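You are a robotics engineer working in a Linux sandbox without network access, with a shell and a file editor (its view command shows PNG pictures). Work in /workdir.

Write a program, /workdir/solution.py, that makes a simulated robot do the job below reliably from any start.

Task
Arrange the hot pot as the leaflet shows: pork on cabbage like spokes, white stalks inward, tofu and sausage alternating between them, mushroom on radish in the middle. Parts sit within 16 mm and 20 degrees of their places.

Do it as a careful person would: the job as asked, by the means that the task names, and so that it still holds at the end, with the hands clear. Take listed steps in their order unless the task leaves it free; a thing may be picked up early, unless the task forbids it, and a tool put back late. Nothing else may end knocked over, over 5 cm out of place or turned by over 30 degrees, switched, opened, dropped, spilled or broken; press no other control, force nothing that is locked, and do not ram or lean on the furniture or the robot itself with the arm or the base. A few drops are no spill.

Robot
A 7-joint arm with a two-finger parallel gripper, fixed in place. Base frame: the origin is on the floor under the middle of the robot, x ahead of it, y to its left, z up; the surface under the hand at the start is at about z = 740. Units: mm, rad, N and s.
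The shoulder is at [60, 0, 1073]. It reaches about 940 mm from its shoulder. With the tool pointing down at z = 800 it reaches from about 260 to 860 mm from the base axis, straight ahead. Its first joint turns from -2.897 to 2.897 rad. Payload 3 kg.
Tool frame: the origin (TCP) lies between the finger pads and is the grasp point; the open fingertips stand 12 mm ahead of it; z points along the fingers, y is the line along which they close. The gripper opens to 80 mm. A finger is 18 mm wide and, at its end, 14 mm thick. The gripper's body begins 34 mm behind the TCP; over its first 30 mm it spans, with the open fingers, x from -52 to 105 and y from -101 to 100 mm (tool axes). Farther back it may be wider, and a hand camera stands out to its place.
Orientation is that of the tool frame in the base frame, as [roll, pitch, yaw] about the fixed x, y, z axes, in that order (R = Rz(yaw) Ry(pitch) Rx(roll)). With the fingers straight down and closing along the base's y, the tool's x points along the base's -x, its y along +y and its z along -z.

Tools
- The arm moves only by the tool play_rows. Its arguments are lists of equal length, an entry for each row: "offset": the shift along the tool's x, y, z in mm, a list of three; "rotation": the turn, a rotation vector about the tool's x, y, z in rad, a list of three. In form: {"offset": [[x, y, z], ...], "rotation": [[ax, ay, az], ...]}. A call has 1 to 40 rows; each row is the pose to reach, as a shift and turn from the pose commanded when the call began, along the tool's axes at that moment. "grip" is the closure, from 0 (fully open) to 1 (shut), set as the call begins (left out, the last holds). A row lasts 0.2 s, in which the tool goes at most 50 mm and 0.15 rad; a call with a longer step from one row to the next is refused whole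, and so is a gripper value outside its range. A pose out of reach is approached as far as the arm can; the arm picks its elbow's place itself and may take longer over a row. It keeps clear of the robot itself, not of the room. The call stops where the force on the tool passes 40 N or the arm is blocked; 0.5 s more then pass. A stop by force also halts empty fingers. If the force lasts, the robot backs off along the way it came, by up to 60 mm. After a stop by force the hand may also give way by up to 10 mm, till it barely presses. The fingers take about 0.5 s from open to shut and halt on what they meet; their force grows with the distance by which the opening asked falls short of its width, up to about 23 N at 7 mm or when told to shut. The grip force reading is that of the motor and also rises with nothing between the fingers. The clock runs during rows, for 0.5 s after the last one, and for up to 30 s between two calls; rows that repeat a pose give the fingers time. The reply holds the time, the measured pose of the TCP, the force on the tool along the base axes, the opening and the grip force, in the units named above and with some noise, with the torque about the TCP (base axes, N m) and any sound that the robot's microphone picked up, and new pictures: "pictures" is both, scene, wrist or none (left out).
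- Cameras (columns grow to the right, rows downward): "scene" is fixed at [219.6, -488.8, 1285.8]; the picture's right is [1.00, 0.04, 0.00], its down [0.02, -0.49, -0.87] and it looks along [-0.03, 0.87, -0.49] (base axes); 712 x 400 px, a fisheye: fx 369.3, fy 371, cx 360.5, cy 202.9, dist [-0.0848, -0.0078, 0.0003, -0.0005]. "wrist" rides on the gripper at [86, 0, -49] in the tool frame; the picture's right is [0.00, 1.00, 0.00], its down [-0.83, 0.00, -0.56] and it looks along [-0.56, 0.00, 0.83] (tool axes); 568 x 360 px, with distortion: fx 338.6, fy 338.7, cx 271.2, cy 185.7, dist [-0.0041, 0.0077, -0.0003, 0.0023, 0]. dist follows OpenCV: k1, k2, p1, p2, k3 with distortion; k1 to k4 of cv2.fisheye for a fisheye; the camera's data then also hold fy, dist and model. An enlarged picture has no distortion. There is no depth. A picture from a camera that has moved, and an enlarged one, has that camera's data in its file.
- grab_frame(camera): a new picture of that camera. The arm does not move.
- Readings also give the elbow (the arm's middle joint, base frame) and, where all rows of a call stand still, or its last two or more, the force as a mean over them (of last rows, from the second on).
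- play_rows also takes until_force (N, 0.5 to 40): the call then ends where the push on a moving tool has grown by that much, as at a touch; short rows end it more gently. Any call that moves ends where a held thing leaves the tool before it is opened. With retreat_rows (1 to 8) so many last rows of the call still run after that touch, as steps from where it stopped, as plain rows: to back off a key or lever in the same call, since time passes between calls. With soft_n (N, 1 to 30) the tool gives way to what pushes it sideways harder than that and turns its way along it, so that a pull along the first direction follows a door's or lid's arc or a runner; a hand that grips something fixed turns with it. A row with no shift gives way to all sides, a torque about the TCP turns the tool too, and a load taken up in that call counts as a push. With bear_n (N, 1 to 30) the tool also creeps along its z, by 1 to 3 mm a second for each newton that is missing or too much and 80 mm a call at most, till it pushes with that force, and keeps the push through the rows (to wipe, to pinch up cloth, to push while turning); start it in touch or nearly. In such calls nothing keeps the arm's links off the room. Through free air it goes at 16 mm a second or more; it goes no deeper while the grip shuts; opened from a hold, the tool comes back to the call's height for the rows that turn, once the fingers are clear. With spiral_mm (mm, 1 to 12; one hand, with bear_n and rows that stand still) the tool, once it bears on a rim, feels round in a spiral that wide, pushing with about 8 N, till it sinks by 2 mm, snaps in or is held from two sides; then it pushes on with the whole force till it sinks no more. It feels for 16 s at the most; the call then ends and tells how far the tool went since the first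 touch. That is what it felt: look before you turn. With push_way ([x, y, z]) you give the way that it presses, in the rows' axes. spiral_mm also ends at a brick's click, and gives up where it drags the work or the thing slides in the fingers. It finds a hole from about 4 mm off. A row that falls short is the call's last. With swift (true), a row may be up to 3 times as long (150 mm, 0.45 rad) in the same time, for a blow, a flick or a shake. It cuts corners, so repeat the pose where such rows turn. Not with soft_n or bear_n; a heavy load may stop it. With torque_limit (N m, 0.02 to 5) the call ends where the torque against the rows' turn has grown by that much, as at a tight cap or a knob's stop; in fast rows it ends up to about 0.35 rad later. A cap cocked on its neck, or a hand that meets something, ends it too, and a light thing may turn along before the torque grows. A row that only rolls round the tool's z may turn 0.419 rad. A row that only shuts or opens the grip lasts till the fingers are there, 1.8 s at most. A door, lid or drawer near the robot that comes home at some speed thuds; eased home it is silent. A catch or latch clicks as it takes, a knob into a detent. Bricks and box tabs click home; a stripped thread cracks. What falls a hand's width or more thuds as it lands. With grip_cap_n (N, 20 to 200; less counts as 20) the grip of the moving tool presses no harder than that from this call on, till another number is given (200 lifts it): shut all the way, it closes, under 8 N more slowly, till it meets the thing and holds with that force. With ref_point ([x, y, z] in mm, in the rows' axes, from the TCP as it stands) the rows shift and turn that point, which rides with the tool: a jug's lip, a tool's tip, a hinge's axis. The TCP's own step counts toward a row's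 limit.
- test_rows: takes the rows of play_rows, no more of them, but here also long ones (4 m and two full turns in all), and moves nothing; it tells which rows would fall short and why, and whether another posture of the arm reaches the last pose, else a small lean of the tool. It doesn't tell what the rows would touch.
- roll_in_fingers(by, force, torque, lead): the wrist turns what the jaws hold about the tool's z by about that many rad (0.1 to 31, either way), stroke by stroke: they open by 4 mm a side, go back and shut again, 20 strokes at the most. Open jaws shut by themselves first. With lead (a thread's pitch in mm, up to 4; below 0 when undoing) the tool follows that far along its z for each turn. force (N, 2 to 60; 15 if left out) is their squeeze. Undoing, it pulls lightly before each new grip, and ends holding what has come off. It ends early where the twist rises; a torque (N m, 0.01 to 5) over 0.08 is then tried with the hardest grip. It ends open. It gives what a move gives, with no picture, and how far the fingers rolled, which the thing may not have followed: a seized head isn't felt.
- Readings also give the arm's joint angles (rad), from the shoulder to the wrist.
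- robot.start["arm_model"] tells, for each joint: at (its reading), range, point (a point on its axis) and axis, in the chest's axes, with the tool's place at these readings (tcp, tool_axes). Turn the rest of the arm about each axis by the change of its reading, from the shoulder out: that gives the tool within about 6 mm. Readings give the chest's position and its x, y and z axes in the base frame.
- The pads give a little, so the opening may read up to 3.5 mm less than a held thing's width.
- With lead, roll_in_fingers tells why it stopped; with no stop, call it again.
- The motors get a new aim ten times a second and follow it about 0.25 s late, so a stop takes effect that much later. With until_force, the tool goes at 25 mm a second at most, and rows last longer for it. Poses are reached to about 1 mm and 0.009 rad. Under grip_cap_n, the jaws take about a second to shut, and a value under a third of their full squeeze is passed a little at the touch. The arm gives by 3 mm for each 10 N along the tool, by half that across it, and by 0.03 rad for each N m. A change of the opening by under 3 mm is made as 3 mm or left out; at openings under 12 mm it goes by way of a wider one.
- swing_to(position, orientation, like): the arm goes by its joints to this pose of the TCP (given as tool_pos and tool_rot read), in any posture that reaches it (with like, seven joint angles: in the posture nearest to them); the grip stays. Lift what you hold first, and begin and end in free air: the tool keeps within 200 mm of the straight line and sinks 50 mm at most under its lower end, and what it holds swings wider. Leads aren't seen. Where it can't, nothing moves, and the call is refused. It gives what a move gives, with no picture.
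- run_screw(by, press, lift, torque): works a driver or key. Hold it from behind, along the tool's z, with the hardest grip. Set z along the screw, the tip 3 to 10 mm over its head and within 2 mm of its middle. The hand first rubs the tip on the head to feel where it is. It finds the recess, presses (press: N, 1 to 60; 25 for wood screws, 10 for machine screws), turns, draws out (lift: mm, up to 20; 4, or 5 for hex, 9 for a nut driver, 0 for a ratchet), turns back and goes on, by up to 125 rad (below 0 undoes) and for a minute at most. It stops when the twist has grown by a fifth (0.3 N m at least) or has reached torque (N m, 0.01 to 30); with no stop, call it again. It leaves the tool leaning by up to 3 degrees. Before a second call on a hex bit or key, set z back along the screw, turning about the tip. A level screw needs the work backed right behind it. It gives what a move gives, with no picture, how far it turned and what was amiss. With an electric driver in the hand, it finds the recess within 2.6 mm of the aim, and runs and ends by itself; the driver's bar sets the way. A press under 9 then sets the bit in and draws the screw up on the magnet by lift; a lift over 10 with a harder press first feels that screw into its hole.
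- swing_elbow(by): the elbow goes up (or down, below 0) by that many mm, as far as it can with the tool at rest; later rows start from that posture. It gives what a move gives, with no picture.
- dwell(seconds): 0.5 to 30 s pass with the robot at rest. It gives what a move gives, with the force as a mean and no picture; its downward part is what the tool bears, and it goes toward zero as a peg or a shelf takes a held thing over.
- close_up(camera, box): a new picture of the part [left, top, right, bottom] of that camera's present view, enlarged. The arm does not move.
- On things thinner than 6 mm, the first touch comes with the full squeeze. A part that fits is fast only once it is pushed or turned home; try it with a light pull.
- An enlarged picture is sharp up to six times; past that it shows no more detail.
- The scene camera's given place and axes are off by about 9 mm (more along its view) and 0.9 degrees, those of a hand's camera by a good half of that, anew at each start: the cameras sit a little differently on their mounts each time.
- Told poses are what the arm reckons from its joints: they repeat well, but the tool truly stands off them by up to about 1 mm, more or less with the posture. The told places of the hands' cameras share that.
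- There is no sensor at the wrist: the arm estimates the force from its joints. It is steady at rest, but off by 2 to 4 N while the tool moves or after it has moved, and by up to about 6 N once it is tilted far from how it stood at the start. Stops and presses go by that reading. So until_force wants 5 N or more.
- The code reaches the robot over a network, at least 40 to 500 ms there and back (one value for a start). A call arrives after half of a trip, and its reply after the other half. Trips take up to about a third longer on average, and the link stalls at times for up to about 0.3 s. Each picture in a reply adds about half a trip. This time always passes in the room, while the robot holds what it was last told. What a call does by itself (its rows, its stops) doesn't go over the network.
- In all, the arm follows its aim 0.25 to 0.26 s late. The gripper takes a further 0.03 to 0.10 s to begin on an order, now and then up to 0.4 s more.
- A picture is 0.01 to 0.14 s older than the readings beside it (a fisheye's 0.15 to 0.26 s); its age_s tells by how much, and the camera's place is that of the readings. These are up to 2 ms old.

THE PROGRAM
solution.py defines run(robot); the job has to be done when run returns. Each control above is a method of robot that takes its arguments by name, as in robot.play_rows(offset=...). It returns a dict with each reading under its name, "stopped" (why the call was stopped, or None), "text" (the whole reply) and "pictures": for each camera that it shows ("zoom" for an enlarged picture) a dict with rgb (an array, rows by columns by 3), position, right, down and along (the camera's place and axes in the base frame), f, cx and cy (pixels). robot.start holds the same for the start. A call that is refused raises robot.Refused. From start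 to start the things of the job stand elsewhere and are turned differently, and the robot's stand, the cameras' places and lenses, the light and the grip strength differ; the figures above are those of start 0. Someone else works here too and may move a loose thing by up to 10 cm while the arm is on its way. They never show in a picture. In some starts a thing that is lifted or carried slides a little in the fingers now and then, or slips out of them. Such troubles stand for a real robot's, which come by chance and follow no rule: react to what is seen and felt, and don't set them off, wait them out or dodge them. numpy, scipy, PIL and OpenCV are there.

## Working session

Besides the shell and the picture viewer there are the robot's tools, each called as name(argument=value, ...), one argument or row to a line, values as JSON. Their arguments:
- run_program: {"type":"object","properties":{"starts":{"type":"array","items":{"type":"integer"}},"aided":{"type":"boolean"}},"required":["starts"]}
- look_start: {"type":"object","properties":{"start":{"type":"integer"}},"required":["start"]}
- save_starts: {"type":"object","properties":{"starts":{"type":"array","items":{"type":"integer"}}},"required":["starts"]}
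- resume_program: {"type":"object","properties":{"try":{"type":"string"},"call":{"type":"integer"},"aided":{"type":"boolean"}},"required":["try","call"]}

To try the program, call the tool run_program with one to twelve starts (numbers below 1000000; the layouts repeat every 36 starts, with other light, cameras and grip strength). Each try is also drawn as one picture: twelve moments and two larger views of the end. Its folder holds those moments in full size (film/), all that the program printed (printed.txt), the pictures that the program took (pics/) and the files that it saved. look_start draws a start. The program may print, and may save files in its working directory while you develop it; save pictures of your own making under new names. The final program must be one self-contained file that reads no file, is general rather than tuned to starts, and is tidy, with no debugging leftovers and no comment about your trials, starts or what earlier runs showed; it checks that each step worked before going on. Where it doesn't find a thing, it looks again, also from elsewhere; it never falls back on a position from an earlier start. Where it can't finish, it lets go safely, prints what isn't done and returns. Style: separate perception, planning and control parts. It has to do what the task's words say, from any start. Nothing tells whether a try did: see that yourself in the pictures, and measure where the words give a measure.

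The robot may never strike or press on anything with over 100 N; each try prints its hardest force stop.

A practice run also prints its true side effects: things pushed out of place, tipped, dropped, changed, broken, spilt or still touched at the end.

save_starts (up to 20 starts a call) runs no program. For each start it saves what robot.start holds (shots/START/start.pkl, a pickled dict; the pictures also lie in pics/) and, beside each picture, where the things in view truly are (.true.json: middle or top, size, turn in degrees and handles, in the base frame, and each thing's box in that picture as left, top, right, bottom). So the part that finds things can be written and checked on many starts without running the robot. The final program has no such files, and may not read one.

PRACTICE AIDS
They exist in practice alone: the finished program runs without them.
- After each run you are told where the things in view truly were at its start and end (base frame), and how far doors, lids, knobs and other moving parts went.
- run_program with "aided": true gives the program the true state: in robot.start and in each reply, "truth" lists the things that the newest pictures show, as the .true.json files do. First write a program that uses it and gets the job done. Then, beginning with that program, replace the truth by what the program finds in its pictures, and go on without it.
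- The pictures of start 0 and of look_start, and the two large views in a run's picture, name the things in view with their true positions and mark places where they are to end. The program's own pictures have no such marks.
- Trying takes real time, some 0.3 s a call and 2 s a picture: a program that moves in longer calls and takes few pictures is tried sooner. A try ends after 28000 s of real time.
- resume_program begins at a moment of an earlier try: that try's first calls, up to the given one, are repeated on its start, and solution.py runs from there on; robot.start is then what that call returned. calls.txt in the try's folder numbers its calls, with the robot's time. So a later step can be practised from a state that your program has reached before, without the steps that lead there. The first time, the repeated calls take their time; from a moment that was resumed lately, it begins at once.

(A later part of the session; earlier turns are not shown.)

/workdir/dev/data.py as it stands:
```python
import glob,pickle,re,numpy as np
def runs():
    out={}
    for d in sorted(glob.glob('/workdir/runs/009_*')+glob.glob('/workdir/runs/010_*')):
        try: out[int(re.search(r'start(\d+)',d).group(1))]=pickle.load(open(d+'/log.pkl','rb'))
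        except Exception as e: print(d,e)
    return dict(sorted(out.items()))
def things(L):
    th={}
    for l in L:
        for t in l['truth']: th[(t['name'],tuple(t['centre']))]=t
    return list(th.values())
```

```bash
cd /workdir; cat src/c_scene.py
```

```text
@dataclass(eq=False)
class Piece:
    kind: Kind
    pose: np.ndarray
    quality: float = 0.0
    views: list = field(default_factory=list)

    @property
    def centre(self):
        return self.pose[:3, 3]

    @property
    def tilt(self):
        return angle_between(self.pose[:3, 2], UP)


class Scene:
    """Where everything is. The pot's frame stands on the counter: x along the handles, y away from the robot."""

    def __init__(self, pot):
        self.pot = pot
        self.boards, self.leaflet, self.pieces = [], None, []
        self.borders = {}

    def fixtures(self):
        bodies = [(HANDLE, self.pot), (HANDLE, self.pot @ pose_of(rotation=spin(np.pi)))]
        bodies += [(BOARD, board) for board in self.boards]
        return bodies + ([(LEAFLET, self.leaflet)] if self.leaflet is not None else [])

    def inside_counter(self, points):
        return np.min([offset - points @ normal for normal, offset in self.borders.values()], axis=0)

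    def pot_distance(self, points):
        radius, z = np.linalg.norm(points[..., :2] - self.pot[:2, 3], axis=-1), points[..., 2]
        foot = np.array([POT_FLOOR_RADIUS + 2, POT_FLOOR_Z - 2])
        wall = np.array([POT_RADIUS - 1.5, POT_RIM_Z - 2]) - foot
        share = np.clip(((radius - foot[0]) * wall[0] + (z - foot[1]) * wall[1]) / (wall @ wall), 0, 1)
        to_wall = np.hypot(radius - foot[0] - share * wall[0], z - foot[1] - share * wall[1]) - 2
        return np.minimum(to_wall, np.maximum(z - POT_FLOOR_Z, radius - foot[0]))

    def distance(self, points, pieces=(), ground=True, horizon=30):
        """How far each point is from the nearest thing, if that is within the horizon; negative inside it."""
        flat = points.reshape(-1, 3)
        low, high = flat.min(axis=0) - horizon, flat.max(axis=0) + horizon
        nearest = np.minimum(self.pot_distance(points), horizon)
        if ground:
            nearest = np.minimum(nearest, points[..., 2] - TABLE_Z)
        if "wall" in self.borders:
            normal, offset = self.borders["wall"]
            nearest = np.minimum(nearest, offset - points @ normal)
        for solid, pose in self.fixtures() + [(piece.kind.solid, piece.pose) for piece in pieces]:
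            corners = apply(pose, solid.corners)
            first, last = corners.min(axis=0), corners.max(axis=0)
            if (first < high).all() and (last > low).all():
                near = ((points > first - horizon) & (points < last + horizon)).all(axis=-1)
                nearest[near] = np.minimum(nearest[near], solid.distance(pose, points[near]))
        return nearest

    def floor_under(self, point, pieces):
        """The height of whatever lies under a point."""
        column = np.array([(*point[:2], z) for z in np.arange(TABLE_Z, TABLE_Z + 45)])
        return column[self.distance(column, pieces) <= 0.1, 2].max()

    def unrest(self, solid, poses, pieces):
        """By how many mm each pose sinks into other things, and by how many it lacks support on some side."""
        points = apply(poses, solid.middles)
        gaps = self.distance(points, pieces, horizon=10)
        outward = (points[..., :2] - poses[:, None, :2, 3]) @ circle(1, 8).T
        support = np.where(outward > -2, gaps[..., None], 10).min(axis=1).max(axis=1)
        return np.maximum(-gaps.min(axis=1), 0), np.maximum(support, 0)


def plan_grid(frame, x_range, y_range, z, grain):
    x, y = np.meshgrid(np.arange(*x_range, grain), np.arange(*y_range, grain))
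    return np.dstack([np.dstack([x, y]) @ frame[:2, :2].T + frame[:2, 3], np.full(x.shape, float(z))])


def merged(views, images, points, masks=None):
    """The mean of the views' images at these points, steep near views counting most, and the weight of it."""
    total = weight = 0
    for view, image, mask in zip(views, images, masks or [view.valid for view in views]):
        ray = view.eye - points
        share = view.sample(np.float32(mask), points) * (ray[..., 2] * 400 / (ray ** 2).sum(axis=-1)) ** 4
        total, weight = total + share * view.sample(np.float32(image), points), weight + share
    return np.float32(total / (weight + 1e-9)), weight


def spot_pot(view):
    """The middle of the pot, as a dark disc on the bright counter, or None."""
    points = plan_grid(pose_of(view.eye), (-700, 700), (-700, 700), POT_RIM_Z, 4)
    grey = view.rgb.mean(axis=2)
    seen = view.sample(np.float32(view.valid), points)
    bright = view.sample(np.float32(ramp(grey / np.percentile(grey, 90), 0.45, 0.7)), points) * seen
    radius = np.hypot(*np.mgrid[-45:46, -45:46]) * 4
    means, shares = [], []
    for low, high in ((POT_RADIUS + 4, POT_RADIUS + 22), (POT_RADIUS - 22, POT_RADIUS - 4)):
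        ring = np.float32((low < radius) & (radius < high))
        shares.append(cv2.filter2D(seen, -1, ring / ring.sum()))
        means.append(cv2.filter2D(bright, -1, ring / ring.sum()) / (shares[-1] + 1e-3))
    score = (means[0] - means[1]) * ramp(np.minimum(*shares), 0.2, 0.6)
    return points.reshape(-1, 3)[score.argmax(), :2] if score.max() > 0.5 else None


def rim_pixels(view, centre, width):
    """The pixels where the dark pot ends, sought within this width of the expected rim."""
    radii = POT_RADIUS + np.arange(-width - 4, width + 4.1, 0.25)
    flat = centre + circle(1, 180)[:, None] * radii[:, None]
    points = np.dstack([flat, np.full(flat.shape[:2], POT_RIM_Z)])
    rise = ndimage.gaussian_filter1d(view.sample(view.rgb.astype(np.float32).mean(axis=2), points), 4, order=1)
    rows, peak = np.arange(len(rise)), rise[:, 16:-16].argmax(axis=1) + 16
    good = (view.sample(view.valid, points) > 0).all(axis=1) & (rise[rows, peak] > 2)
    return view.project(points[rows, peak][good & (peak > 16) & (peak < len(radii) - 17)])


def rim_misses(view, pixels, centre):
    return np.linalg.norm(view.onto_plane(pixels, POT_RIM_Z) - centre, axis=1) - POT_RADIUS


def finger_marks(views):
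    """The innermost column and the top row of each open fingertip in the picture."""
    still = np.percentile([view.rgb.mean(axis=2) for view in views], 80, axis=0)
    top, half = len(still) * 2 // 3, still.shape[1] * 2
    still = cv2.resize(still[top:], None, fx=4, fy=4)
    labels = ndimage.label(still < 0.55 * np.percentile(still, 2) + 0.45 * np.median(still))[0]
    marks = []
    for side, part in ((-1, labels[:, :half]), (1, labels[:, half:])):
        rows, columns = np.nonzero(labels == np.bincount(part.ravel(), minlength=2)[1:].argmax() + 1)
        middle = columns[rows <= rows.min() + 6].mean()
        marks += [side * (side * columns).min() - side / 2, rows[abs(columns - middle) < 10].min(initial=rows.max()) - 0.5]
    return (np.array(marks) + 0.5) / 4 - 0.5 + [0, top, 0, top]


def robust_steps(misses, values, guess, spread, scale, rounds=5):
    """Gauss-Newton steps on misses(values) -> (outlier-prone, trusted), with a prior around the guess."""
    for _ in range(rounds):
        loose, firm = misses(values)
        now = np.concatenate([loose, firm])
        slopes = np.column_stack([(np.concatenate(misses(values + step)) - now) / step.sum()
                                  for step in np.diag(np.minimum(spread, 10) / 100)])
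        weights = np.concatenate([1 / 16 / (1 + (loose / scale) ** 2), np.ones(len(firm))])
        values = values - np.linalg.solve(slopes.T @ (slopes * weights[:, None]) + np.diag(spread ** -2.0),
                                          slopes.T @ (weights * now) + (values - guess) / spread ** 2)
    return values


RIM_STAGES = ((18, 4), (7, 1), (4, 0.5), (3, 0.4))


def calibrate(views, others, centre):
    """How the camera truly sits on the hand, from the fingertips and from the pot's rim seen from all round.

    Returns that correction and the pot's middle, or None if the views do not agree."""
    marks = finger_marks(views + others)
    points = apply(views[0].tool, np.vstack([FINGER_MARKS * (1, -1, 1), FINGER_MARKS]))

    def misses(x):
        for view in views:
            view.correct(x)
        return (np.concatenate([rim_misses(view, pixels, x[6:]) for view, pixels in zip(views, rims)]),
                views[0].project(points)[[0, 1, 2, 3], [0, 1, 0, 1]] - marks)

    values = guess = np.concatenate([np.zeros(6), centre])
    for width, scale in RIM_STAGES:
        for view in views:
            view.correct(values)
        rims = [rim_pixels(view, values[6:], width) for view in views]
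        values = robust_steps(misses, values, guess, np.array([6, 6, 8, 0.009, 0.009, 0.009, 1e3, 1e3]), scale)
    rim, fingers = misses(values)
    if (abs(rim) < 1).sum() < 70 * len(views) or abs(fingers).max() > 3:
        return None
    return values[:6], values[6:]


def trace_pot(view, centre):
    """The pot's middle from its rim near the expected place, or None if the rim is not there."""
    guess = centre
    for width, scale in RIM_STAGES:
        pixels = rim_pixels(view, centre, width)
        centre = robust_steps(lambda x: (rim_misses(view, pixels, x), []), centre, guess, np.full(2, 30.0), scale)
    return centre if (abs(rim_misses(view, pixels, centre)) < 1.2).sum() >= 45 else None


def pot_pose(views, palette, centre):
    """The pot's frame, from its golden handles."""
    line = np.vstack([np.linspace(a, b, 8) for a, b in zip(HANDLE_LINE, HANDLE_LINE[1:])])
    line = np.vstack([line * (x, y, 1) for x in (1, -1) for y in (1, -1)])
    yaws = np.arctan2(centre[1], centre[0]) + np.radians(np.arange(-180, 0, 0.5))
    points = apply(pose_of([*centre, 0], spin(yaws)), line)
    score = 0
    for view in views:
        red, blue = palette.features(view.rgb.astype(np.float32))
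        gold = np.float32(ramp(-blue, 0.25, 0.7) * ramp(red, -0.5, -0.2) * view.valid)
        score = score + view.sample(blur(gold, 1.5), points).mean(axis=1)
    return pose_of([*centre, TABLE_Z], spin(yaws[ndimage.gaussian_filter1d(score, 3, mode="wrap").argmax()]))


def find_border(views, pot, angle, offsets, span):
    """The straight line where the counter's wood ends, in the given direction from the pot."""
    woods = [likeness(v, "wood") * 0.5 + ramp(v.rgb[..., 1] / np.percentile(v.rgb[..., 1], 90), 0.3, 0.7) * 0.5
             for v in views]
    best = (-np.inf, None)
    for skew in np.radians(np.arange(-9, 10)):
        frame = pot @ pose_of(rotation=spin(angle + skew))
        wood, weight = merged(views, woods, plan_grid(frame, offsets, span, TABLE_Z, 3))
        seen = np.minimum(weight[:, :-3], weight[:, 3:]) > 0.01
        drop = ((wood[:, :-3] - wood[:, 3:]) * seen).mean(axis=0)
        offset = offsets[0] + 3 * drop.argmax() + 4.5
        best = max(best, (drop.max(), (frame[:3, 0], frame[:3, 0] @ frame[:3, 3] + offset)), key=lambda b: b[0])
    return best[1]


def fit_upright(solid, views, chances, guess, spread, rng):
    """Fits a large thing that stands on the counter. Returns its pose and how well it matches."""
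    patches = [Patch(view, chance, guess[:3, 3], solid.radius + 90, 2.0) for view, chance in zip(views, chances)]

    def poses(x):
        return guess @ pose_of(x * (1, 1, 0), spin(x[..., 2]))

    def score(x):
        return sum(patch.match(solid, poses(x))[0] for patch in patches)

    starts = rng.uniform(-1, 1, (400, 3)) * spread
    best, value = evolve(score, starts[np.argsort(-score(starts))[:30]], 25, rng)
    return poses(best), value / (sum(patch.match(solid, poses(best[None]))[1][0] for patch in patches) + 0.3)


def facing_views(views, point, count):
    return sorted(views, key=lambda view: angle_between(point - view.eye, view.camera[:3, 2]))[:count]


def find_furniture(views, pot, rng):
    """The counter's borders, the two boards and the leaflet."""
    scene = Scene(pot)
    scene.borders = {"wall": find_border(views, pot, 0, (500, 760), (-200, 300)),
                     "front": find_border(views, pot, -np.pi / 2, (165, 360), (-500, 500)),
                     "end": find_border(views, pot, np.pi, (500, 760), (-300, 200))}
    points = plan_grid(pot, (-700, 700), (-300, 300), TABLE_Z + BOARD.size[2], 4)
    for name in ("brown", "teal"):
        chances = [likeness(view, name) + (name == "brown") * likeness(view, "sausage") for view in views]
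        image = merged(views, chances, points)[0] * (scene.inside_counter(points) > 0)
        middle = points.reshape(-1, 3)[cv2.blur(image, tuple((BOARD.size[:2] / 4).astype(int))).argmax()]
        near = [views.index(view) for view in facing_views(views, middle, 3)]
        guess = pose_of(middle - UP * BOARD.size[2] / 2, pot[:3, :3])
        scene.boards.append(fit_upright(BOARD, [views[k] for k in near], [chances[k] for k in near],
                                        guess, (20, 20, 0.25), rng)[0])
    guess = pot @ pose_of((0, 315, 0))
    near = facing_views(views, guess[:3, 3], 5)
    scene.leaflet = fit_upright(LEAFLET, near, [1 - likeness(view, "wood") for view in near],
                                guess, (80, 60, 0.3), rng)[0]
    return scene
```

```bash
cd /workdir; cat src/d_find.py; cat dev/lib.py dev/mv.py dev/kin.py dev/e5.py
```

```text
NEARBY = (2.5, 2.5, 2.5, 0.1, 0.17, 0.17)
ON_SIDE = turn([np.pi / 2, 0, 0])


class Finder:
    """Finds the pieces of food in views, by fitting their known shapes to colour outlines and edges."""

    def __init__(self, scene, palette):
        self.scene, self.palette = scene, palette
        self.rng = np.random.default_rng(0)

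    def prepare(self, view):
        if view.shares is None:
            self.palette.classify(view)
            view.valid[view.covered_by(apply(self.scene.leaflet, LEAFLET.corners), 2)] = 0
        return view

    def spots(self, kind, views, around, reach, count):
        """The places near a point whose colour is most like the kind's, best first."""
        grain = 2.5
        points = plan_grid(pose_of(around, self.scene.pot[:3, :3]), (-reach[0], reach[0]), (-reach[1], reach[1]),
                           TABLE_Z + 8 + kind.solid.size[2] * 0.75, grain)
        views = [self.prepare(view) for view in views]
        image, weight = merged(views, [likeness(view, kind.name) for view in views], points)
        usable = np.float32((weight > 1e-3) & (self.scene.inside_counter(points) > -25))
        offsets = np.dstack(np.mgrid[-24:25, -24:25]) * grain
        score = np.zeros_like(image)
        for angle in np.arange(0, np.pi, np.pi / 8 if kind.symmetry == 1 else np.pi):
            inset = (abs(offsets @ spin(angle)[:2, :2]) / (kind.solid.size[:2] / 2)) ** 3
            inner, outer = np.float32(inset.sum(axis=2) < 0.8), np.float32(abs(inset.sum(axis=2) - 2.6) < 1.2)
            inside, outside = (cv2.filter2D(image * usable, -1, k / k.sum()) /
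                               np.maximum(cv2.filter2D(usable, -1, k / k.sum()), 0.6) for k in (inner, outer))
            score = np.maximum(score, inside - outside)
        peaks = (score == ndimage.maximum_filter(score, int(kind.solid.size[1] * 0.9 / grain))) & (score > 0.1)
        return points[peaks][np.argsort(-score[peaks])[:count]]

    def patches(self, kind, views, centre):
        return [Patch(view, likeness(self.prepare(view), kind.name), centre, kind.solid.radius + 28) for view in views]

    def scorer(self, kind, patches, others):
        def score(poses):
            sunk, loose = self.scene.unrest(kind.solid, poses, others)
            value = np.mean([patch.match(kind.solid, poses)[0] for patch in patches], axis=0)
            if kind in (PORK, CABBAGE, MUSHROOM) and len(patches) > 1:
                pairs = itertools.combinations([patch.pattern(kind.solid, poses) for patch in patches], 2)
                value += 0.35 * np.mean([(a * b).sum(axis=1) for a, b in pairs], axis=0)
            return value - 0.03 * np.maximum(sunk - 1, 0) - 0.02 * np.clip(loose - 0.5, 0, 7)
        return score

    def search(self, score, pose, spread, period, samples, rounds):
        """The best pose within a spread of (x, y, z, yaw, tilt, tilt) around the given one."""
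        def poses(x):
            return pose_of(pose[:3, 3] + x[..., :3], turn(x[..., [4, 5, 3]] * (1, 1, 0)) @ spin(x[..., 3]) @ pose[:3, :3])

        starts = self.rng.normal(size=(samples, 6)) * spread
        starts[::3, 4:] = 0
        starts = starts[np.argsort(-score(poses(starts)))[:samples // 20]]
        starts = np.repeat(starts, 10, axis=0)
        starts += self.rng.normal(size=starts.shape) * np.minimum(spread, (4, 4, 4, 0.3, 0.25, 0.25)) / 2
        starts = starts[np.argsort(-score(poses(starts)))[:32]]
        starts[:, 3] = starts[0, 3] + wrapped(starts[:, 3] - starts[0, 3], period)
        best, value = evolve(lambda x: score(poses(x)), starts, rounds, self.rng)
        return poses(best), value

    def fit(self, kind, views, spot, others, known=None, afresh=True, rounds=30):
        """The piece of this kind at a spot, as the views show it. A known pose is refined, and others are tried."""
        patches = self.patches(kind, views, spot)
        score = self.scorer(kind, patches, others)
        half = kind.solid.size / 2
        results = [] if known is None else [self.search(score, known, NEARBY, 2 * np.pi, 200, rounds)]
        lies = [(np.eye(3), half[2], np.pi / 2 if kind is TOFU else np.pi), (ON_SIDE, half[1], np.pi)]
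        for lie, height, period in lies[:2 if kind in (TOFU, SAUSAGE) else 1] * afresh:
            start = pose_of([*spot[:2], self.scene.floor_under(spot, others) + height], lie)
            pose = self.search(score, start, (4, 4, 4, 2, 0.25, 0.25), period, 400, rounds // 2)[0]
            results.append(self.search(score, self.right_way_round(kind, pose, views), NEARBY, 2 * np.pi, 200, rounds))
        pose = self.settled(kind, self.right_way_round(kind, max(results, key=lambda r: r[1])[0], views), others)
        fits, shares = np.array([patch.match(kind.solid, pose[None]) for patch in patches])[..., 0].T
        return Piece(kind, pose, fits.sum() / max(shares.sum(), 0.7), list(views))

    def settled(self, kind, pose, others):
        """Lays a nearly level pose flat on what lies under it."""
        z = self.scene.floor_under(pose[:3, 3], others) + kind.solid.size[2] / 2
        if angle_between(pose[:3, 2], UP) < 0.13 and abs(pose[2, 3] - z) < 5:
            return pose_of([*pose[:2, 3], z], spin(heading(pose)))
        return pose

    def right_way_round(self, kind, pose, views):
        """Turns a pose that fits the outline so that the leaf or the fat, and the top, are where they are seen."""
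        if pose[2, 2] < 0:
            pose = pose @ pose_of(rotation=turn([np.pi, 0, 0]))
        if kind.symmetry != 1:
            return pose
        if kind is CABBAGE:
            marks = np.array([(x, y, 8) for x in (22, 26, 30) for y in (-10, -7, 7, 10)])
        else:
            marks = np.array([(x, y, 6) for x in range(-22, 23, 4) for y in (-13.5, -5)] )
        points = apply(pose, np.array([marks, marks * (-1, -1, 1)]))
        lead = 0
        for view in views:
            red, blue = self.palette.features(view.sample(view.rgb, points).astype(np.float32))
            mark = (-blue if kind is CABBAGE else red).clip(-1, 1)
            lead += ((mark[0] - mark[1]) * (view.sample(view.valid, points) > 0).all(axis=0)).sum()
        return pose if lead >= 0 else pose @ pose_of(rotation=spin(np.pi))

    def survey(self, views):
        """All the pieces that these views show."""
        found = [];self.all={}
        for kind in (CABBAGE, PORK, RADISH, MUSHROOM, TOFU, SAUSAGE):
            fits = []
            for spot in self.spots(kind, views, self.scene.pot[:3, 3], (640, 400), 2 * kind.count + 8):
                if len(fits) < kind.count + 3 and not any(overlaps(spot, piece, 4) for piece in found + fits):
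                    fits.append(self.fit(kind, best_views(views, spot, 3), spot, found, rounds=15))
            self.last = sorted(fits, key=lambda piece: -piece.quality);self.all[kind]=self.last
            print(kind.name[:3], *[int(p.quality * 100) for p in self.last], end=" ")
            found += self.last[:kind.count]
        return found


def overlaps(point, piece, margin):
    return piece.kind.solid.distance(piece.pose, np.array([*point[:2], piece.centre[2]])) < margin


def best_views(views, point, count):
    """The nearest views that show the surroundings of a point."""
    ring = point + np.column_stack([circle(25, 8), np.zeros(8)])
    shown = [view.sample(view.valid, ring[None]).mean() / np.linalg.norm(point - view.eye) for view in views]
    return [views[k] for k in np.argsort(shown)[::-1][:count] if shown[k] >= 0.4 * max(shown)]
import glob,sys,pickle,time,os
sys.path.insert(0,'/workdir/dev')
for f in sorted(glob.glob('/workdir/src/*.py')): exec(compile(open(f).read(),f,'exec'),globals())
from data import runs,things
from show import montage
np.set_printoptions(suppress=True,precision=2,linewidth=200)
def draw(im,v,solid,T,col=(255,0,0),k=1,off=(0,0)):
    eye=np.linalg.inv(T)[:3]@np.r_[v.eye,1];f=solid.planes@np.r_[eye,1]>0;a,b=f[solid.sides.T]
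    for m,s in zip(solid.middles[(a!=b)|(a&solid.sharp)],solid.spans[(a!=b)|(a&solid.sharp)]):
        q=(v.project(apply(T,[m-s/2,m+s/2]))-off+.5)*k-.5
        if abs(q).max()<5000: cv2.line(im,tuple((q[0]*16).astype(int)),tuple((q[1]*16).astype(int)),col,1,cv2.LINE_AA,4)
    return im
def crop(v,solid,T,size=200,extra=()):
    c=v.project(T[:3,3]);h=max(10,int(solid.radius*1.5*v.lens[0,0]/np.linalg.norm(T[:3,3]-v.eye)));k=size/2/h;o=c-h
    im=cv2.warpAffine(v.rgb,np.array([[k,0,(.5-o[0])*k-.5],[0,k,(.5-o[1])*k-.5]]),(size,size),flags=cv2.INTER_CUBIC)
    for E in extra: draw(im,v,solid,E,(0,0,255),k,o)
    return draw(im,v,solid,T,(255,0,0),k,o)
def sheet(ims,cols,name='dev/m.png'):
    ims=list(ims)
    while len(ims)%cols: ims.append(np.zeros_like(ims[0]))
    cv2.imwrite(name,np.vstack([np.hstack(ims[k:k+cols]) for k in range(0,len(ims),cols)])[...,::-1])
KN={'cab':CABBAGE,'por':PORK,'tof':TOFU,'blo':SAUSAGE,'rad':RADISH,'mus':MUSHROOM}
def load(starts=None):
    SC=pickle.load(open('/workdir/dev/scenes.pkl','rb'))
    for s,L in runs().items():
        if starts and s not in starts: continue
        m,pd,sd=SC[s];P=Palette.__new__(Palette);P.__dict__=pd;S=Scene(sd['pot']);S.__dict__.update(sd)
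        V=[View(l['pic'],tool_pose(l),80) for l in L[:-1]]
        for v in V: v.correct(m);v.mask_fingers()
        yield s,L,V,P,S
import numpy as np, pickle, cv2
np.set_printoptions(suppress=True,linewidth=200)
from scipy.spatial.transform import Rotation as Rot
DOWN=np.diag([-1.,1,-1])
def rv(v): return Rot.from_rotvec(v).as_matrix()
def ori(psi,tilt=(0,0)): return rv([tilt[0],tilt[1],0])@rv([0,0,psi])@DOWN
class Arm:
    def __init__(s,robot):
        s.r=robot;s.last=robot.start;s.log=[]
    def pose(s): return np.array(s.last['tool_pos']),Rot.from_euler('xyz',s.last['tool_rot']).as_matrix()
    def state(s):
        p,R=s.pose(); z=-R[:,2]; ax=np.cross([0,0,1],z); n=np.linalg.norm(ax)
        t=ax/max(n,1e-9)*np.arctan2(n,z[2]); Y=rv(-t)@R@DOWN; psi=np.arctan2(Y[1,0],Y[0,0])
        q=s.last['joint angles']; g=q[0]+q[2]-q[6]
        psi+=2*np.pi*np.round((g-psi)/2/np.pi)
        return np.array([*p,psi,t[0],t[1]])
    def go(s,*wps,step=45,**kw):
        a=s.state();rows=[]
        for b in wps:
            b=np.array(list(b)+[0]*(6-len(b)),float)
            n=int(np.ceil(max(np.linalg.norm(b[:3]-a[:3])/step,(abs(b[3]-a[3])+np.linalg.norm(b[4:]-a[4:]))/.13,1)))
            rows+=[a+(b-a)*k/n for k in range(1,n+1)];a=b
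        while rows:
            ch,rows=rows[:20],rows[20:];p,R=s.pose()
            k=dict(kw)
            if rows:k.pop('pictures',None)
            s.last=s.r.play_rows(offset=[(R.T@(c[:3]-p)).tolist() for c in ch],rotation=[Rot.from_matrix(R.T@ori(c[3],c[4:])).as_rotvec().tolist() for c in ch],**k)
            if s.last['stopped']: print('STOP',s.last['stopped']);break
        L=s.last
        print('go',np.round(a,2),'err',np.round(s.state()-a,3),'q',L['joint angles'],'F',L['ft_force'],L['finger_gap'],L['gripper_force'])
        return L
    def pic(s,tag,box=None,cam='wrist'):
        r=s.r.grab_frame(camera=cam) if box is None else s.r.close_up(camera=cam,box=box)
        p=list(r['pictures'].values())[0]
        s.log.append(dict(tag=tag,pic=p,tool_pos=s.last['tool_pos'],tool_rot=s.last['tool_rot'],truth=r.get('truth')));return p
    def save(s): pickle.dump(s.log,open('log.pkl','wb'))
def wrap(psi,p):
    az=np.arctan2(p[1],p[0]-60); return az+(psi-az+2.3)%(2*np.pi)-2.3
def look(target,dist,psi,lean):
    """state so that camera looks at target; lean = camera's angle off vertical"""
    t=(np.radians(34.15)-lean); tilt=rv([0,0,psi])@np.array([0,t,0])
    R=ori(psi,tilt); d=R@np.array([-.5616,0,.8275]); p=np.array(target)-d*dist-R@np.array([86,0,-49.])
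    return [*p,psi,tilt[0],tilt[1]]
class Kinematics:
    def __init__(self, start):
        m = start["arm_model"]
        axes, origin = np.array(start["chest axes"], float).T, np.array(start["chest position"], float)
        self.zero = np.array(m["at"], float)
        self.low, self.high = np.array(m["range"], float).T
        self.points = np.array(m["point"], float) @ axes.T + origin
        self.axes = np.array(m["axis"], float) @ axes.T
        self.axes /= np.linalg.norm(self.axes, axis=1, keepdims=True)
        self.tcp = axes @ np.array(m["tcp"], float) + origin
        self.tool = Rot.from_matrix(axes @ np.array(m["tool_axes"], float).T).as_matrix()
    def forward(self, q):
        q = np.atleast_2d(q); n=len(q)
        R, t = np.tile(np.eye(3), (n, 1, 1)), np.zeros((n, 3))
        points, axes = np.empty((n, 7, 3)), np.empty((n, 7, 3))
        for j in range(7):
            points[:, j], axes[:, j] = R @ self.points[j] + t, R @ self.axes[j]
            R = R @ Rot.from_rotvec((q[:, j] - self.zero[j])[:, None] * self.axes[j]).as_matrix()
            t = points[:, j] - R @ self.points[j]
        return R @ self.tcp + t, R @ self.tool, points, axes
    def solve(self, pos, rot, q, steps=60):
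        q=np.array(q,float); low,high=self.low+.06,self.high-.06; low[3]=.55
        for k in range(steps):
            p,R,pts,ax=self.forward(q)
            e=np.hstack([(pos-p)/300,Rot.from_matrix(rot@R.transpose(0,2,1)).as_rotvec()])
            J=np.concatenate([np.cross(ax,p[:,None]-pts)/300,ax],2).transpose(0,2,1)
            pull=np.maximum(low+.15-q,0)-np.maximum(q-high+.15,0)
            pull[:,3]=np.minimum(pull[:,3],0)
            w=1/(1+400*np.abs(pull))
            pull[:,2]-=.15*q[:,2]
            if k>steps-12: pull*=0
            Jw=J*w[:,None]
            d=np.linalg.solve(Jw@J.transpose(0,2,1)+1e-4*np.eye(6),(e-(J@pull[...,None])[...,0])[...,None])
            dq=(Jw.transpose(0,2,1)@d)[...,0]+pull
            dq*=np.minimum(1,.4/np.maximum(np.abs(dq).max(1,keepdims=True),1e-9))
            q=np.clip(q+dq,low,high)
        p,R,_,_=self.forward(q)
        err=np.linalg.norm(pos-p,axis=1)+200*Rot.from_matrix(rot@R.transpose(0,2,1)).magnitude()
        return q,err
    def inverse(self,pos,rot):
        az=np.arctan2(pos[1],pos[0]-60);psi=np.arctan2(-rot[1,0],-rot[0,0])
        seeds=[]
        for q5 in(0,1,-1):
            q7=(az-psi-q5*.8+3.93)%(2*np.pi)-3.93
            seeds.append([az,.3,0,2.1,q5,.8,q7])
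        q,err=self.solve(np.tile(pos,(3,1)),np.tile(rot,(3,1,1)),seeds)
        c=err*10+np.abs(q[:,2])+.3*np.abs(q[:,4]);k=np.argmin(c)
        return q[k],err[k]
def swing(A,b):
    b=np.array(list(b)+[0]*(6-len(b)),float);R=ori(b[3],b[4:]);q,e=A.K.inverse(b[:3],R);t0=A.last['time_s']
    if e>1: print('unreachable',b,e);return False
    try: A.last=A.r.swing_to(position=b[:3].tolist(),orientation=Rot.from_matrix(R).as_euler('xyz').tolist(),like=q.tolist())
    except A.r.Refused as x: print('refused',b,q,x);return False
    L=A.last;p,R2=A.pose()
    print('swing',np.round(b,2),'dt',round(L['time_s']-t0,1),'err',np.round(p-b[:3],1),round(Rot.from_matrix(R@R2.T).magnitude(),3),'q',np.round(q,2),'dq',np.abs(L['joint angles']-q).max().round(2),L['finger_gap'],L['gripper_force'],L['stopped'])
    return True
def grip(A,w,**kw):
    t0=A.last['time_s'];A.last=L=A.r.play_rows(offset=[[0,0,0]],rotation=[[0,0,0]],grip=float(np.clip(1-w/80,0,1)),**kw);print('grip',w,'dt',round(L['time_s']-t0,1),L['finger_gap'],L['gripper_force'])
def run(robot):
    import sys;sys.stdout=open('out.txt','w')
    A=Arm(robot);th=robot.start['truth']
    A.log.append(dict(tag='start',pic=robot.start['pictures']['wrist'],tool_pos=A.last['tool_pos'],tool_rot=A.last['tool_rot'],truth=th))
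    pot=[t for t in th if t['name']=='shallow pot'][0];c=np.array(pot['centre'][:2]);a=np.radians(pot['yaw']);U=np.array([np.cos(a),np.sin(a)]);V=np.array([-U[1],U[0]])
    s=A.state();az=np.arctan2(s[1],s[0])
    A.go([*s[:2],1120,s[3]],look([560*np.cos(az),560*np.sin(az),765],480,az,np.radians(28)));A.pic('lookout')
    az=np.arctan2(c[1],c[0]-60)
    def reset():
        A.go([*c,1050,az]);A.last=robot.swing_to(position=[*c,1050],orientation=Rot.from_matrix(ori(az)).as_euler('xyz').tolist(),like=[az,0,0,2.1,0,1,0])
    for dp,dist,lean in[(0,420,10),(-1.3,430,30),(1.5,430,30),(3.1,450,15)]:
        A.go(look([*c,770],dist,az+dp,np.radians(lean)));A.pic('pot')
    psi=a+np.pi/2
    for u,v,lean in[(350,-90,15),(350,100,30),(0,200,30),(-350,100,30),(-350,-90,15)]:
        A.go(look([*(c+u*U+v*V),755],430,psi,np.radians(lean)));A.pic('survey')
    reset()
    T=[t for t in th if t['name'][0]!='s'];n=0;sel=[]
    for k,t in enumerate(T):
        if t['tilt']>3 or k in(3,4,5,11): sel.append(t)
    sel+=[dict(name='veg',centre=[*(c-340*U+140*V),760])]
    sel.sort(key=lambda t:np.dot(t['centre'][:2],U))
    mid=False
    for t in sel:
        p=np.array(t['centre']);pz=np.arctan2(p[1],p[0]-60);r=np.hypot(p[0]-60,p[1])
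        if np.dot(p[:2]-c,U)>0 and not mid: reset();mid=True
        if r<740: vs=[(-1.3,30),(0,20),(1.3,30)]
        else: vs=[(-.6,45),(0,52),(.6,45)] if r<800 else [(-.3,55),(0,60),(.3,55)]
        for dp,lean in vs:
            A.go(look(p,290 if t['name']=='veg' else 230 if r<740 else 280,pz+dp,np.radians(lean)));A.pic('near');A.log[-1]['thing']=t
    reset();A.pic('scene',cam='scene')
    A.save()
```

View /workdir/start0/pics/000_scene.png

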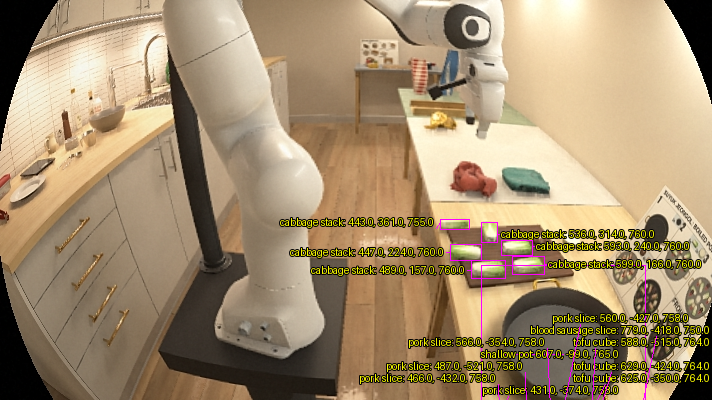

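View /workdir/dev/leaf.png

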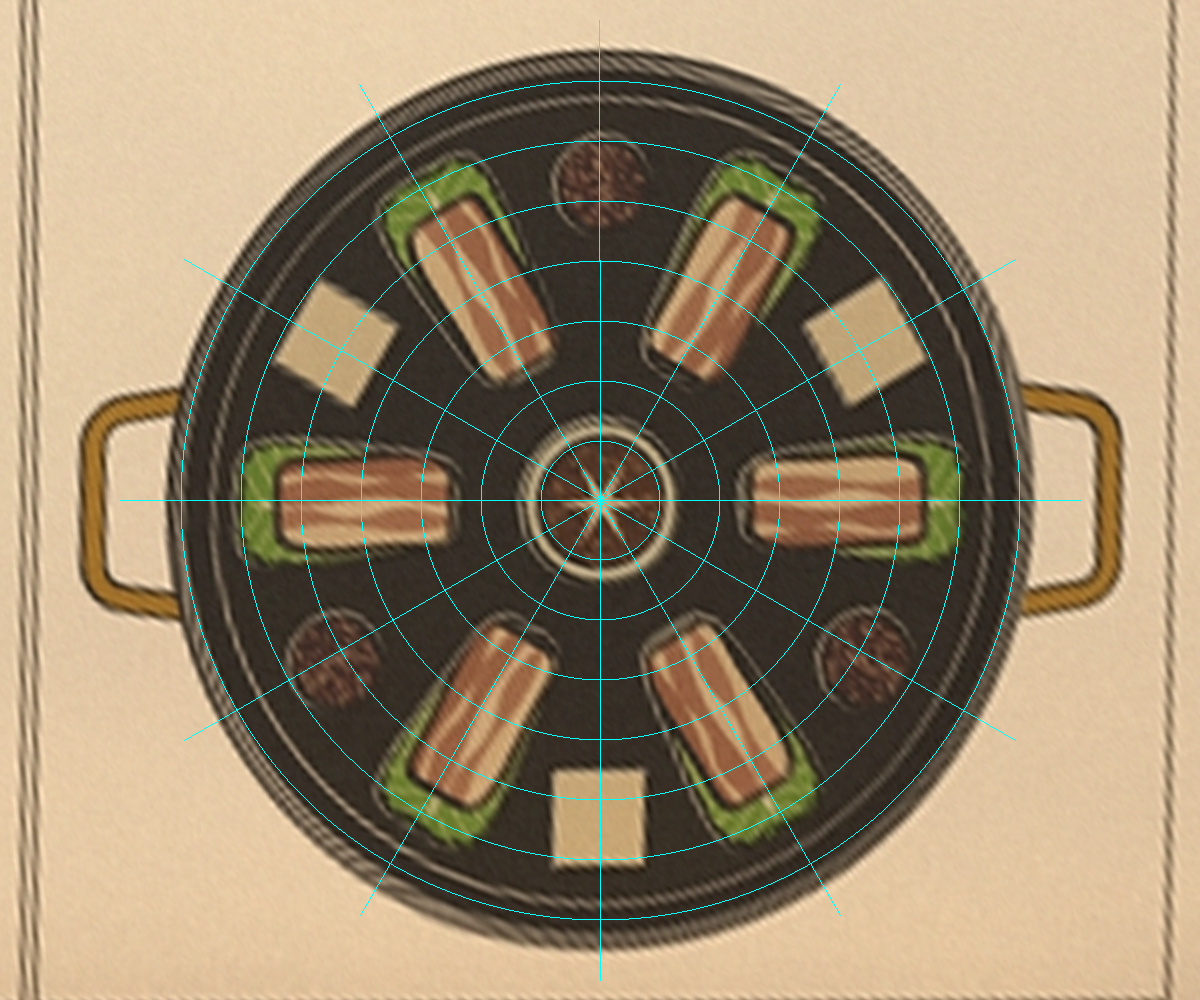

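```bash
cd /workdir; cat dev/data.py dev/s1.py dev/d1.py dev/n1.py; cat dev/e4.py | head -80; ls runs/007_start8 runs/007_start8/pics | head -60; cat runs/007_start8/printed.txt | tail -60
```

```text
import glob,pickle,re,numpy as np
def runs():
    out={}
    for d in sorted(glob.glob('/workdir/runs/009_*')+glob.glob('/workdir/runs/010_*')):
        try: out[int(re.search(r'start(\d+)',d).group(1))]=pickle.load(open(d+'/log.pkl','rb'))
        except Exception as e: print(d,e)
    return dict(sorted(out.items()))
def things(L):
    th={}
    for l in L:
        for t in l['truth']: th[(t['name'],tuple(t['centre']))]=t
    return list(th.values())
from lib import *
R=runs();ims=[];out={};rng=np.random.default_rng(0)
for s,L in R.items():
    t0=time.time();V=[View(l['pic'],tool_pose(l),80) for l in L[:-1]];pot=[t for t in things(L) if t['name']=='shallow pot'][0]
    c0=[spot_pot(v) for v in V[:3]];c=c0[2]
    m,c=calibrate(V[2:6],V[:2]+V[6:11],c)
    for v in V: v.correct(m);v.mask_fingers()
    P=Palette(V[2:11]);T=pot_pose(V[2:6],P,c)
    for v in V[2:11]: P.classify(v)
    S=find_furniture(V[2:11],T,rng);I=np.linalg.inv(T);f=lambda X:np.r_[(I@X)[:2,3],np.degrees(heading(I@X))].round().astype(int)
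    print(s,[None if x is None else int(np.linalg.norm(x-pot['centre'][:2])) for x in c0],(c-pot['centre'][:2]).round(1),round(np.degrees(heading(T))-pot['yaw'],1),[(int(o-n@T[:3,3]),int(np.degrees(np.arctan2(*(n@T[:3,:3])[1::-1])))) for n,o in S.borders.values()],*[f(b) for b in S.boards],f(S.leaflet),round(time.time()-t0,1))
    out[s]=(m,P.__dict__,S.__dict__)
    for i in(7,9):
        im=V[i].rgb.copy()
        for so,X in S.fixtures(): draw(im,V[i],so,X)
        for n,o in S.borders.values():
            d=np.cross(UP,n);p0=T[:3,3]+n*(o-n@T[:3,3])
            for k in range(-600,600,25):
                q=V[i].project(p0+d*k)
                if abs(q).max()<2000: cv2.circle(im,tuple(q.astype(int)),2,(0,0,255),-1)
        ims.append(im)
pickle.dump(out,open('dev/scenes.pkl','wb'));montage(ims,5,'dev/m.png',380,240)
from lib import *
out={}
for s,L,V,P,S in load(eval(sys.argv[1]) if len(sys.argv)>1 else None):
    t0=time.time();F=Finder(S,P);print(s,end=' ');ps=F.survey(V[2:11]);bad=[]
    for t in things(L):
        k=KN.get(t['name'][:3])
        if not k: continue
        p=min([p for p in ps if p.kind is k],key=lambda p:np.linalg.norm(p.centre-t['centre']));d=np.linalg.norm(p.centre-t['centre'])
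        dy=np.degrees(wrapped(heading(p.pose)-np.radians(t['yaw']),2*np.pi/k.symmetry)) if k.symmetry and t['tilt']<60 else 0
        if d>5 or abs(dy)>10 or abs(np.degrees(p.tilt)-t['tilt'])>12: bad.append((k.name[:3],int(d),int(dy),int(np.degrees(p.tilt)),t['tilt']))
    print(round(time.time()-t0),bad);out[s]=[(p.kind.name,p.pose,p.quality) for p in ps]
pickle.dump(out,open('dev/found.pkl','wb'))
from lib import *
from multiprocessing import Pool
FO=pickle.load(open('dev/found.pkl','rb'));K={k.name:k for k in KINDS};sub=eval(sys.argv[1])
def job(s0):
  out=[]
  for s,L,V,P,S in load([s0]):
    F=Finder(S,P);ps=[Piece(K[n],T,q) for n,T,q in FO[s]];ids=[i for i,l in enumerate(L) if l['tag']=='near'][::3]
    for i in ids:
        t=L[i]['thing'];k=KN.get(t['name'][:3])
        if not k: continue
        c=np.array(t['centre']);oth=[p for p in ps if np.linalg.norm(p.centre-c)>20];vs=[V[i+j] for j in sub];t0=time.time()
        p=F.fit(k,vs,c+F.rng.normal(size=3)*3,oth);d=p.centre-c
        dy=np.degrees(wrapped(heading(p.pose)-np.radians(t['yaw']),2*np.pi/k.symmetry)) if k.symmetry and t['tilt']<60 else 0
        out.append((s,k.name,d,dy,np.degrees(p.tilt),t['tilt'],p.quality,time.time()-t0,[crop(v,k.solid,p.pose,150) for v in vs]))
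  return out
with Pool(2) as pool: O=sum(pool.map(job,list(FO)),[])
for n in('cabbage','pork','tofu','sausage'):
    o=[x for x in O if x[1]==n];d=np.array([x[2] for x in o]);dt=np.array([x[4]-x[5] for x in o])
    print(n,len(o),'mean',d.mean(0),'sd',d.std(0),'yaw',np.median([abs(x[3]) for x in o]).round(1),'tilt',np.percentile(abs(dt),[50,90,100]),'q',np.percentile([x[6] for x in o],[0,10,50]),'t',np.mean([x[7] for x in o]).round(2))
bad=[x for x in O if np.linalg.norm(x[2])>3.5 or abs(x[3])>6 or abs(x[4]-x[5])>7]
for x in bad: print(x[0],x[1],x[2],int(x[3]),int(x[4]),x[5],round(x[6],2))
if bad: sheet([i for x in bad[:24] for i in x[8]],12)
def run(robot):
    A=Arm(robot);A.K=Kinematics(robot.start);th=robot.start['truth']
    pot=[t for t in th if t['name']=='shallow pot'][0];c=np.array(pot['centre'][:2]);a=np.radians(pot['yaw']);U=np.array([np.cos(a),np.sin(a)]);V=np.array([-U[1],U[0]])
    psi=a+np.pi/2
    swing(A,look([*(c-330*U+V*120),750],300,psi,np.radians(15)));print(A.last['text']);r=robot.close_up(camera='wrist',box=[100,100,468,340])
    print([t['name'] for t in r['truth']])
    th=th+[t for t in r['truth'] if t['name'][:3] in('rad','shi')]
    def best(p,y,per):
        az=np.arctan2(p[1],p[0]-60);return y+np.round((az+.3-y)/per)*per
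    def pp(t,r,ang,zb,w,ws,per=np.pi,dy=0):
        p=np.array(t['centre'][:2]);z=t['foot_top_z'][0]+12+2.5;y=best(p,np.radians(t['yaw'])+dy,per)
        print('=====',t['name'],t['centre'],t['yaw'])
        grip(A,min(80,w+16))
        if not swing(A,[*p,850,y]): return
        A.go([*p,z,A.state()[3]],step=25)
        for x in ws: grip(A,x)
        A.pic('shut')
        A.go([*p,850,A.state()[3]]);A.pic('held')
        q=c+r*(np.cos(ang)*U+np.sin(ang)*V);y=best(q,a+ang+dy,np.pi)
        swing(A,[*q,850,y]);L=robot.dwell(seconds=10);print(L['finger_gap'],L['gripper_force']);A.pic('over')
        A.go([*q,zb+12+2.5+1,A.state()[3]],step=25)
        grip(A,w+6)
        A.go([*q,850,A.state()[3]]);A.pic('done')
        print([(x['name'],x['centre'],x['size'],x['yaw'],x['tilt']) for x in A.log[-1]['truth'] if np.hypot(*(x['centre'][:2]-q))<20],q,np.degrees(a+ang))
    def f(n): return [t for t in th if t['name'].startswith(n) and t['tilt']<3]
    P=f('pork')
    pp(P[0],83,0,746,33,[31]);pp(P[1],83,np.pi/3,746,33,[29]);pp(P[2],83,2*np.pi/3,746,33,[26]);pp(P[3],83,np.pi,746,62,[58],dy=np.pi/2)
    pp(f('cab')[1],87,4*np.pi/3,746,42,[42,39,36])
    for t in f('rad'): pp(t,0,0,746,56,[57,54,51])
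    for t in f('shi'): pp(t,0,0,764,44,[45,42,39])
    pp(f('tofu')[0],106,11*np.pi/6,746,32,[33,30],np.pi/2)
    pp(f('blood')[0],106,9.7*np.pi/6,746,33,[34,31,28],np.pi/2)
    A.save()
runs/007_start8:
calls.txt
film
film.png
log.pkl
pics
printed.txt
solution.py

runs/007_start8/pics:
000_scene.json
000_scene.png
000_wrist.json
000_wrist.png
002_zoom.json
002_zoom.png
008_wrist.json
008_wrist.png
010_wrist.json
010_wrist.png
015_wrist.json
015_wrist.png
019_wrist.json
019_wrist.png
025_wrist.json
025_wrist.png
027_wrist.json
027_wrist.png
032_wrist.json
032_wrist.png
036_wrist.json
036_wrist.png
042_wrist.json
042_wrist.png
044_wrist.json
044_wrist.png
049_wrist.json
049_wrist.png
053_wrist.json
053_wrist.png
060_wrist.json
060_wrist.png
062_wrist.json
062_wrist.png
066_wrist.json
066_wrist.png
070_wrist.json
070_wrist.png
079_wrist.json
079_wrist.png
082_wrist.json
082_wrist.png
086_wrist.json
086_wrist.png
090_wrist.json
090_wrist.png
098_wrist.json
098_wrist.png
100_wrist.json
100_wrist.png
swing [ 507.59 -183.24  850.     -0.51    0.      0.  ] dt 2.9 err [ 0.3  0.4 -0.1] 0.007 q [-0.39  0.22 -0.    2.46  0.    0.47  0.12] dq 0.02 27.5 3.8 None
27.5 3.5
go [ 507.59 -183.24  761.5    -0.5     0.      0.  ] err [-0.193 -0.061 -0.6   -0.007  0.006  0.001] q [-0.41, 0.469, 0.017, 2.41, -0.01, 0.265, 0.124] F [-2.5, 0.7, 1.3] 27.5 3.2
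grip 39 dt 1.0 39.5 0.0
go [ 507.59 -183.24  850.     -0.51    0.      0.  ] err [ 0.307 -0.361 -0.7    0.    -0.002 -0.001] q [-0.403, 0.223, 0.012, 2.454, -0.012, 0.463, 0.129] F [-2.2, 1.1, -1.3] 39.5 0.1
[('pork slice', [508.0, -184.0, 752.0], [62.0, 33.0, 12.0], 148.0, 0)] [ 507.59343569 -183.23919848] -29.000000000000004
===== pork slice [425.0, -390.0, 758.0] 0.0
grip 49 dt 1.0 49.6 0.1
swing [ 425. -390.  850.    0.    0.    0.] dt 2.1 err [-0.5 -0.1  0.1] 0.007 q [-0.82  0.33 -0.    2.28  0.    0.53 -0.82] dq 0.02 49.6 0.0 None
go [ 425.  -390.   766.5    0.     0.     0. ] err [ 0.3   -0.6    0.2   -0.002 -0.004  0.003] q [-0.791, 0.536, -0.024, 2.239, 0.023, 0.367, -0.834] F [-1.9, 0.5, 1.7] 49.6 0.1
grip 26 dt 1.1 25.4 0.0
go [ 425. -390.  850.    0.    0.    0.] err [ 0.1    0.6   -0.6    0.002 -0.004  0.002] q [-0.78, 0.328, -0.035, 2.283, 0.014, 0.531, -0.829] F [-2.9, -1.0, 0.4] 25.6 0.0
swing [ 506.14 -100.25  850.      0.54    0.      0.  ] dt 2.5 err [ 0.3 -0.9 -0.2] 0.004 q [-0.22  0.17 -0.    2.54 -0.    0.43 -0.76] dq 0.02 25.6 0.1 None
25.6 0.1
go [ 506.14 -100.25  761.5     0.54    0.      0.  ] err [-0.445 -0.148  0.5   -0.002 -0.004  0.006] q [-0.222, 0.428, -0.002, 2.496, -0.021, 0.223, -0.742] F [-2.7, 1.6, 0.2] 25.6 0.0
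grip 39 dt 0.9 38.6 0.0
go [ 506.14 -100.25  850.      0.54    0.      0.  ] err [ 0.155 -0.348  0.2    0.002  0.002 -0.001] q [-0.244, 0.166, 0.021, 2.543, -0.003, 0.431, -0.761] F [-1.7, 0.7, 0.6] 38.6 0.0
[] [ 506.14488596 -100.25183978] 30.999999999999993
===== pork slice [425.0, -464.0, 758.0] 2.0
grip 78 dt 1.8 77.7 0.2
swing [ 425.   -464.    850.     -1.54    0.      0.  ] dt 2.7 err [0.  0.  0.2] 0.002 q [-0.9   0.45  0.    2.07  0.    0.62  0.63] dq 0.01 77.7 0.1 None
go [ 425.   -464.    766.5    -1.53    0.      0.  ] err [ 0.5   -0.2    0.5    0.004  0.002  0.001] q [-0.906, 0.637, 0.002, 2.03, 0.0, 0.475, 0.627] F [-2.2, 1.1, 1.8] 77.7 0.0
grip 58 dt 1.4 58.0 1.1
go [ 425.   -464.    850.     -1.54    0.      0.  ] err [-0.4    0.4   -0.5   -0.001  0.002  0.   ] q [-0.894, 0.452, -0.01, 2.072, 0.01, 0.62, 0.628] F [-1.0, 0.7, 0.0] 58.0 1.1
swing [433.55 -60.01 850.     0.02   0.     0.  ] dt 2.0 err [0.  0.5 0. ] 0.006 q [-0.16 -0.   -0.    2.8  -0.    0.35 -0.18] dq 0.08 58.0 1.0 None
58.0 0.8
go [433.55 -60.01 761.5    0.02   0.     0.  ] err [ 0.049 -0.587 -0.5   -0.003  0.002  0.003] q [-0.161, 0.33, 0.002, 2.737, 0.01, 0.079, -0.187] F [-2.8, 0.6, 0.4] 58.0 1.4
grip 68 dt 1.0 67.8 0.0
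go [433.55 -60.01 850.     0.02   0.     0.  ] err [-0.751  0.413  0.1    0.002  0.002  0.002] q [-0.155, -0.007, -0.002, 2.796, 0.003, 0.354, -0.182] F [-2.6, 1.7, -0.5] 67.8 0.1
[('pork slice', [434.0, -60.0, 752.0], [62.0, 33.0, 12.0], 91.0, 0)] [433.55145027 -60.0126413 ] 91.0
===== cabbage stack [317.0, 121.0, 760.0] 102.0
grip 58 dt 1.1 58.0 0.2
refused [317.         121.         850.           1.78023584   0.           0.        ] [ 1.53781259 -1.30797417 -1.58820163  2.95231056 -1.53727753  1.30967154 -0.43854473] it found no way there; nothing moved
===== tofu cube [494.0, -391.0, 764.0] -87.0
grip 48 dt 1.0 47.9 0.0
swing [ 494.   -391.    850.      0.05    0.      0.  ] dt 1.9 err [ 0.1 -0.2 -0.3] 0.004 q [-0.73  0.44 -0.    2.09  0.    0.61 -0.79] dq 0.01 47.9 0.0 None
go [ 494.   -391.    766.5     0.05    0.      0.  ] err [ 0.5   -0.5    0.1   -0.002 -0.003 -0.002] q [-0.721, 0.627, -0.012, 2.058, 0.014, 0.454, -0.794] F [-2.1, 0.0, 1.4] 47.9 0.1
grip 33 dt 0.8 33.0 0.1
grip 30 dt 0.8 31.1 10.1
go [ 494.   -391.    850.      0.05    0.      0.  ] err [-0.5  0.1  0.2  0.  -0.  -0. ] q [-0.717, 0.436, -0.016, 2.096, 0.012, 0.609, -0.792] F [-2.7, -1.3, -0.4] 31.1 9.9
swing [ 383.61 -235.71  850.      1.06    0.      0.  ] dt 2.1 err [-0.  -0.2  0.3] 0.002 q [-0.63  0.04 -0.    2.73 -0.    0.37 -1.69] dq 0.04 31.1 9.7 None
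31.1 10.2
go [ 383.61 -235.71  761.5     1.07    0.      0.  ] err [ 0.49  -0.29  -0.5   -0.002  0.003  0.   ] q [-0.651, 0.356, 0.014, 2.67, -0.033, 0.117, -1.67] F [-2.4, 1.7, 0.4] 31.1 10.5
grip 38 dt 0.8 38.0 0.1
go [ 383.61 -235.71  850.      1.06    0.      0.  ] err [-0.91   0.91  -0.1   -0.     0.002 -0.   ] q [-0.674, 0.04, 0.044, 2.731, -0.002, 0.37, -1.691] F [-1.5, 0.2, 0.5] 38.0 0.1
[('tofu cube', [384.0, -236.0, 758.0], [32.0, 32.0, 24.0], -29.0, 0)] [ 383.61018025 -235.70968896] 240.99999999999997
===== blood sausage slice [629.0, -464.0, 750.0] 83.0
grip 49 dt 0.8 49.1 0.1
swing [ 629.   -464.    850.     -0.12    0.      0.  ] dt 2.9 err [-0.2 -0.2 -0.6] 0.003 q [-0.68  0.84 -0.    1.38  0.    0.92 -0.56] dq 0.01 49.1 0.0 None
go [ 629.   -464.    754.5    -0.12    0.      0.  ] err [ 0.7   -0.3    1.4    0.002 -0.002  0.   ] q [-0.677, 1.018, -0.009, 1.318, 0.009, 0.805, -0.565] F [-2.7, 1.5, -0.1] 49.1 0.0
grip 34 dt 1.0 34.0 0.0
grip 31 dt 0.7 31.1 14.1
grip 28 dt 1.3 29.6 11.9
go [ 629.   -464.    850.     -0.12    0.      0.  ] err [-0.3    0.1    0.    -0.    -0.002 -0.002] q [-0.674, 0.836, -0.012, 1.386, 0.01, 0.918, -0.565] F [-1.4, 1.4, 0.8] 29.6 11.0
swing [ 336.72 -182.71  850.      0.38    0.      0.  ] dt 3.3 err [-0.   0.4 -0.2] 0.004 q [-0.58 -0.11 -0.01  2.94 -0.    0.32 -0.97] dq 0.02 29.6 11.6 None
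29.6 11.4
go [ 336.72 -182.71  761.5     0.38    0.      0.  ] err [ 0.681 -0.192  0.4   -0.    -0.     0.004] q [-0.585, 0.278, -0.005, 2.875, -0.03, -0.007, -0.941] F [-2.3, -0.8, -0.4] 29.6 10.7
grip 39 dt 0.9 38.6 0.0
go [ 336.72 -182.71  850.      0.38    0.      0.  ] err [-1.219 -0.492  0.6   -0.    -0.003 -0.005] q [-0.606, -0.119, 0.021, 2.946, 0.007, 0.311, -0.97] F [-1.9, -0.6, 1.0] 38.6 0.1
[('blood sausage slice', [337.0, -183.0, 756.0], [33.0, 33.0, 20.0], 107.0, 0)] [ 336.71851142 -182.7082989 ] 201.99999999999994
```

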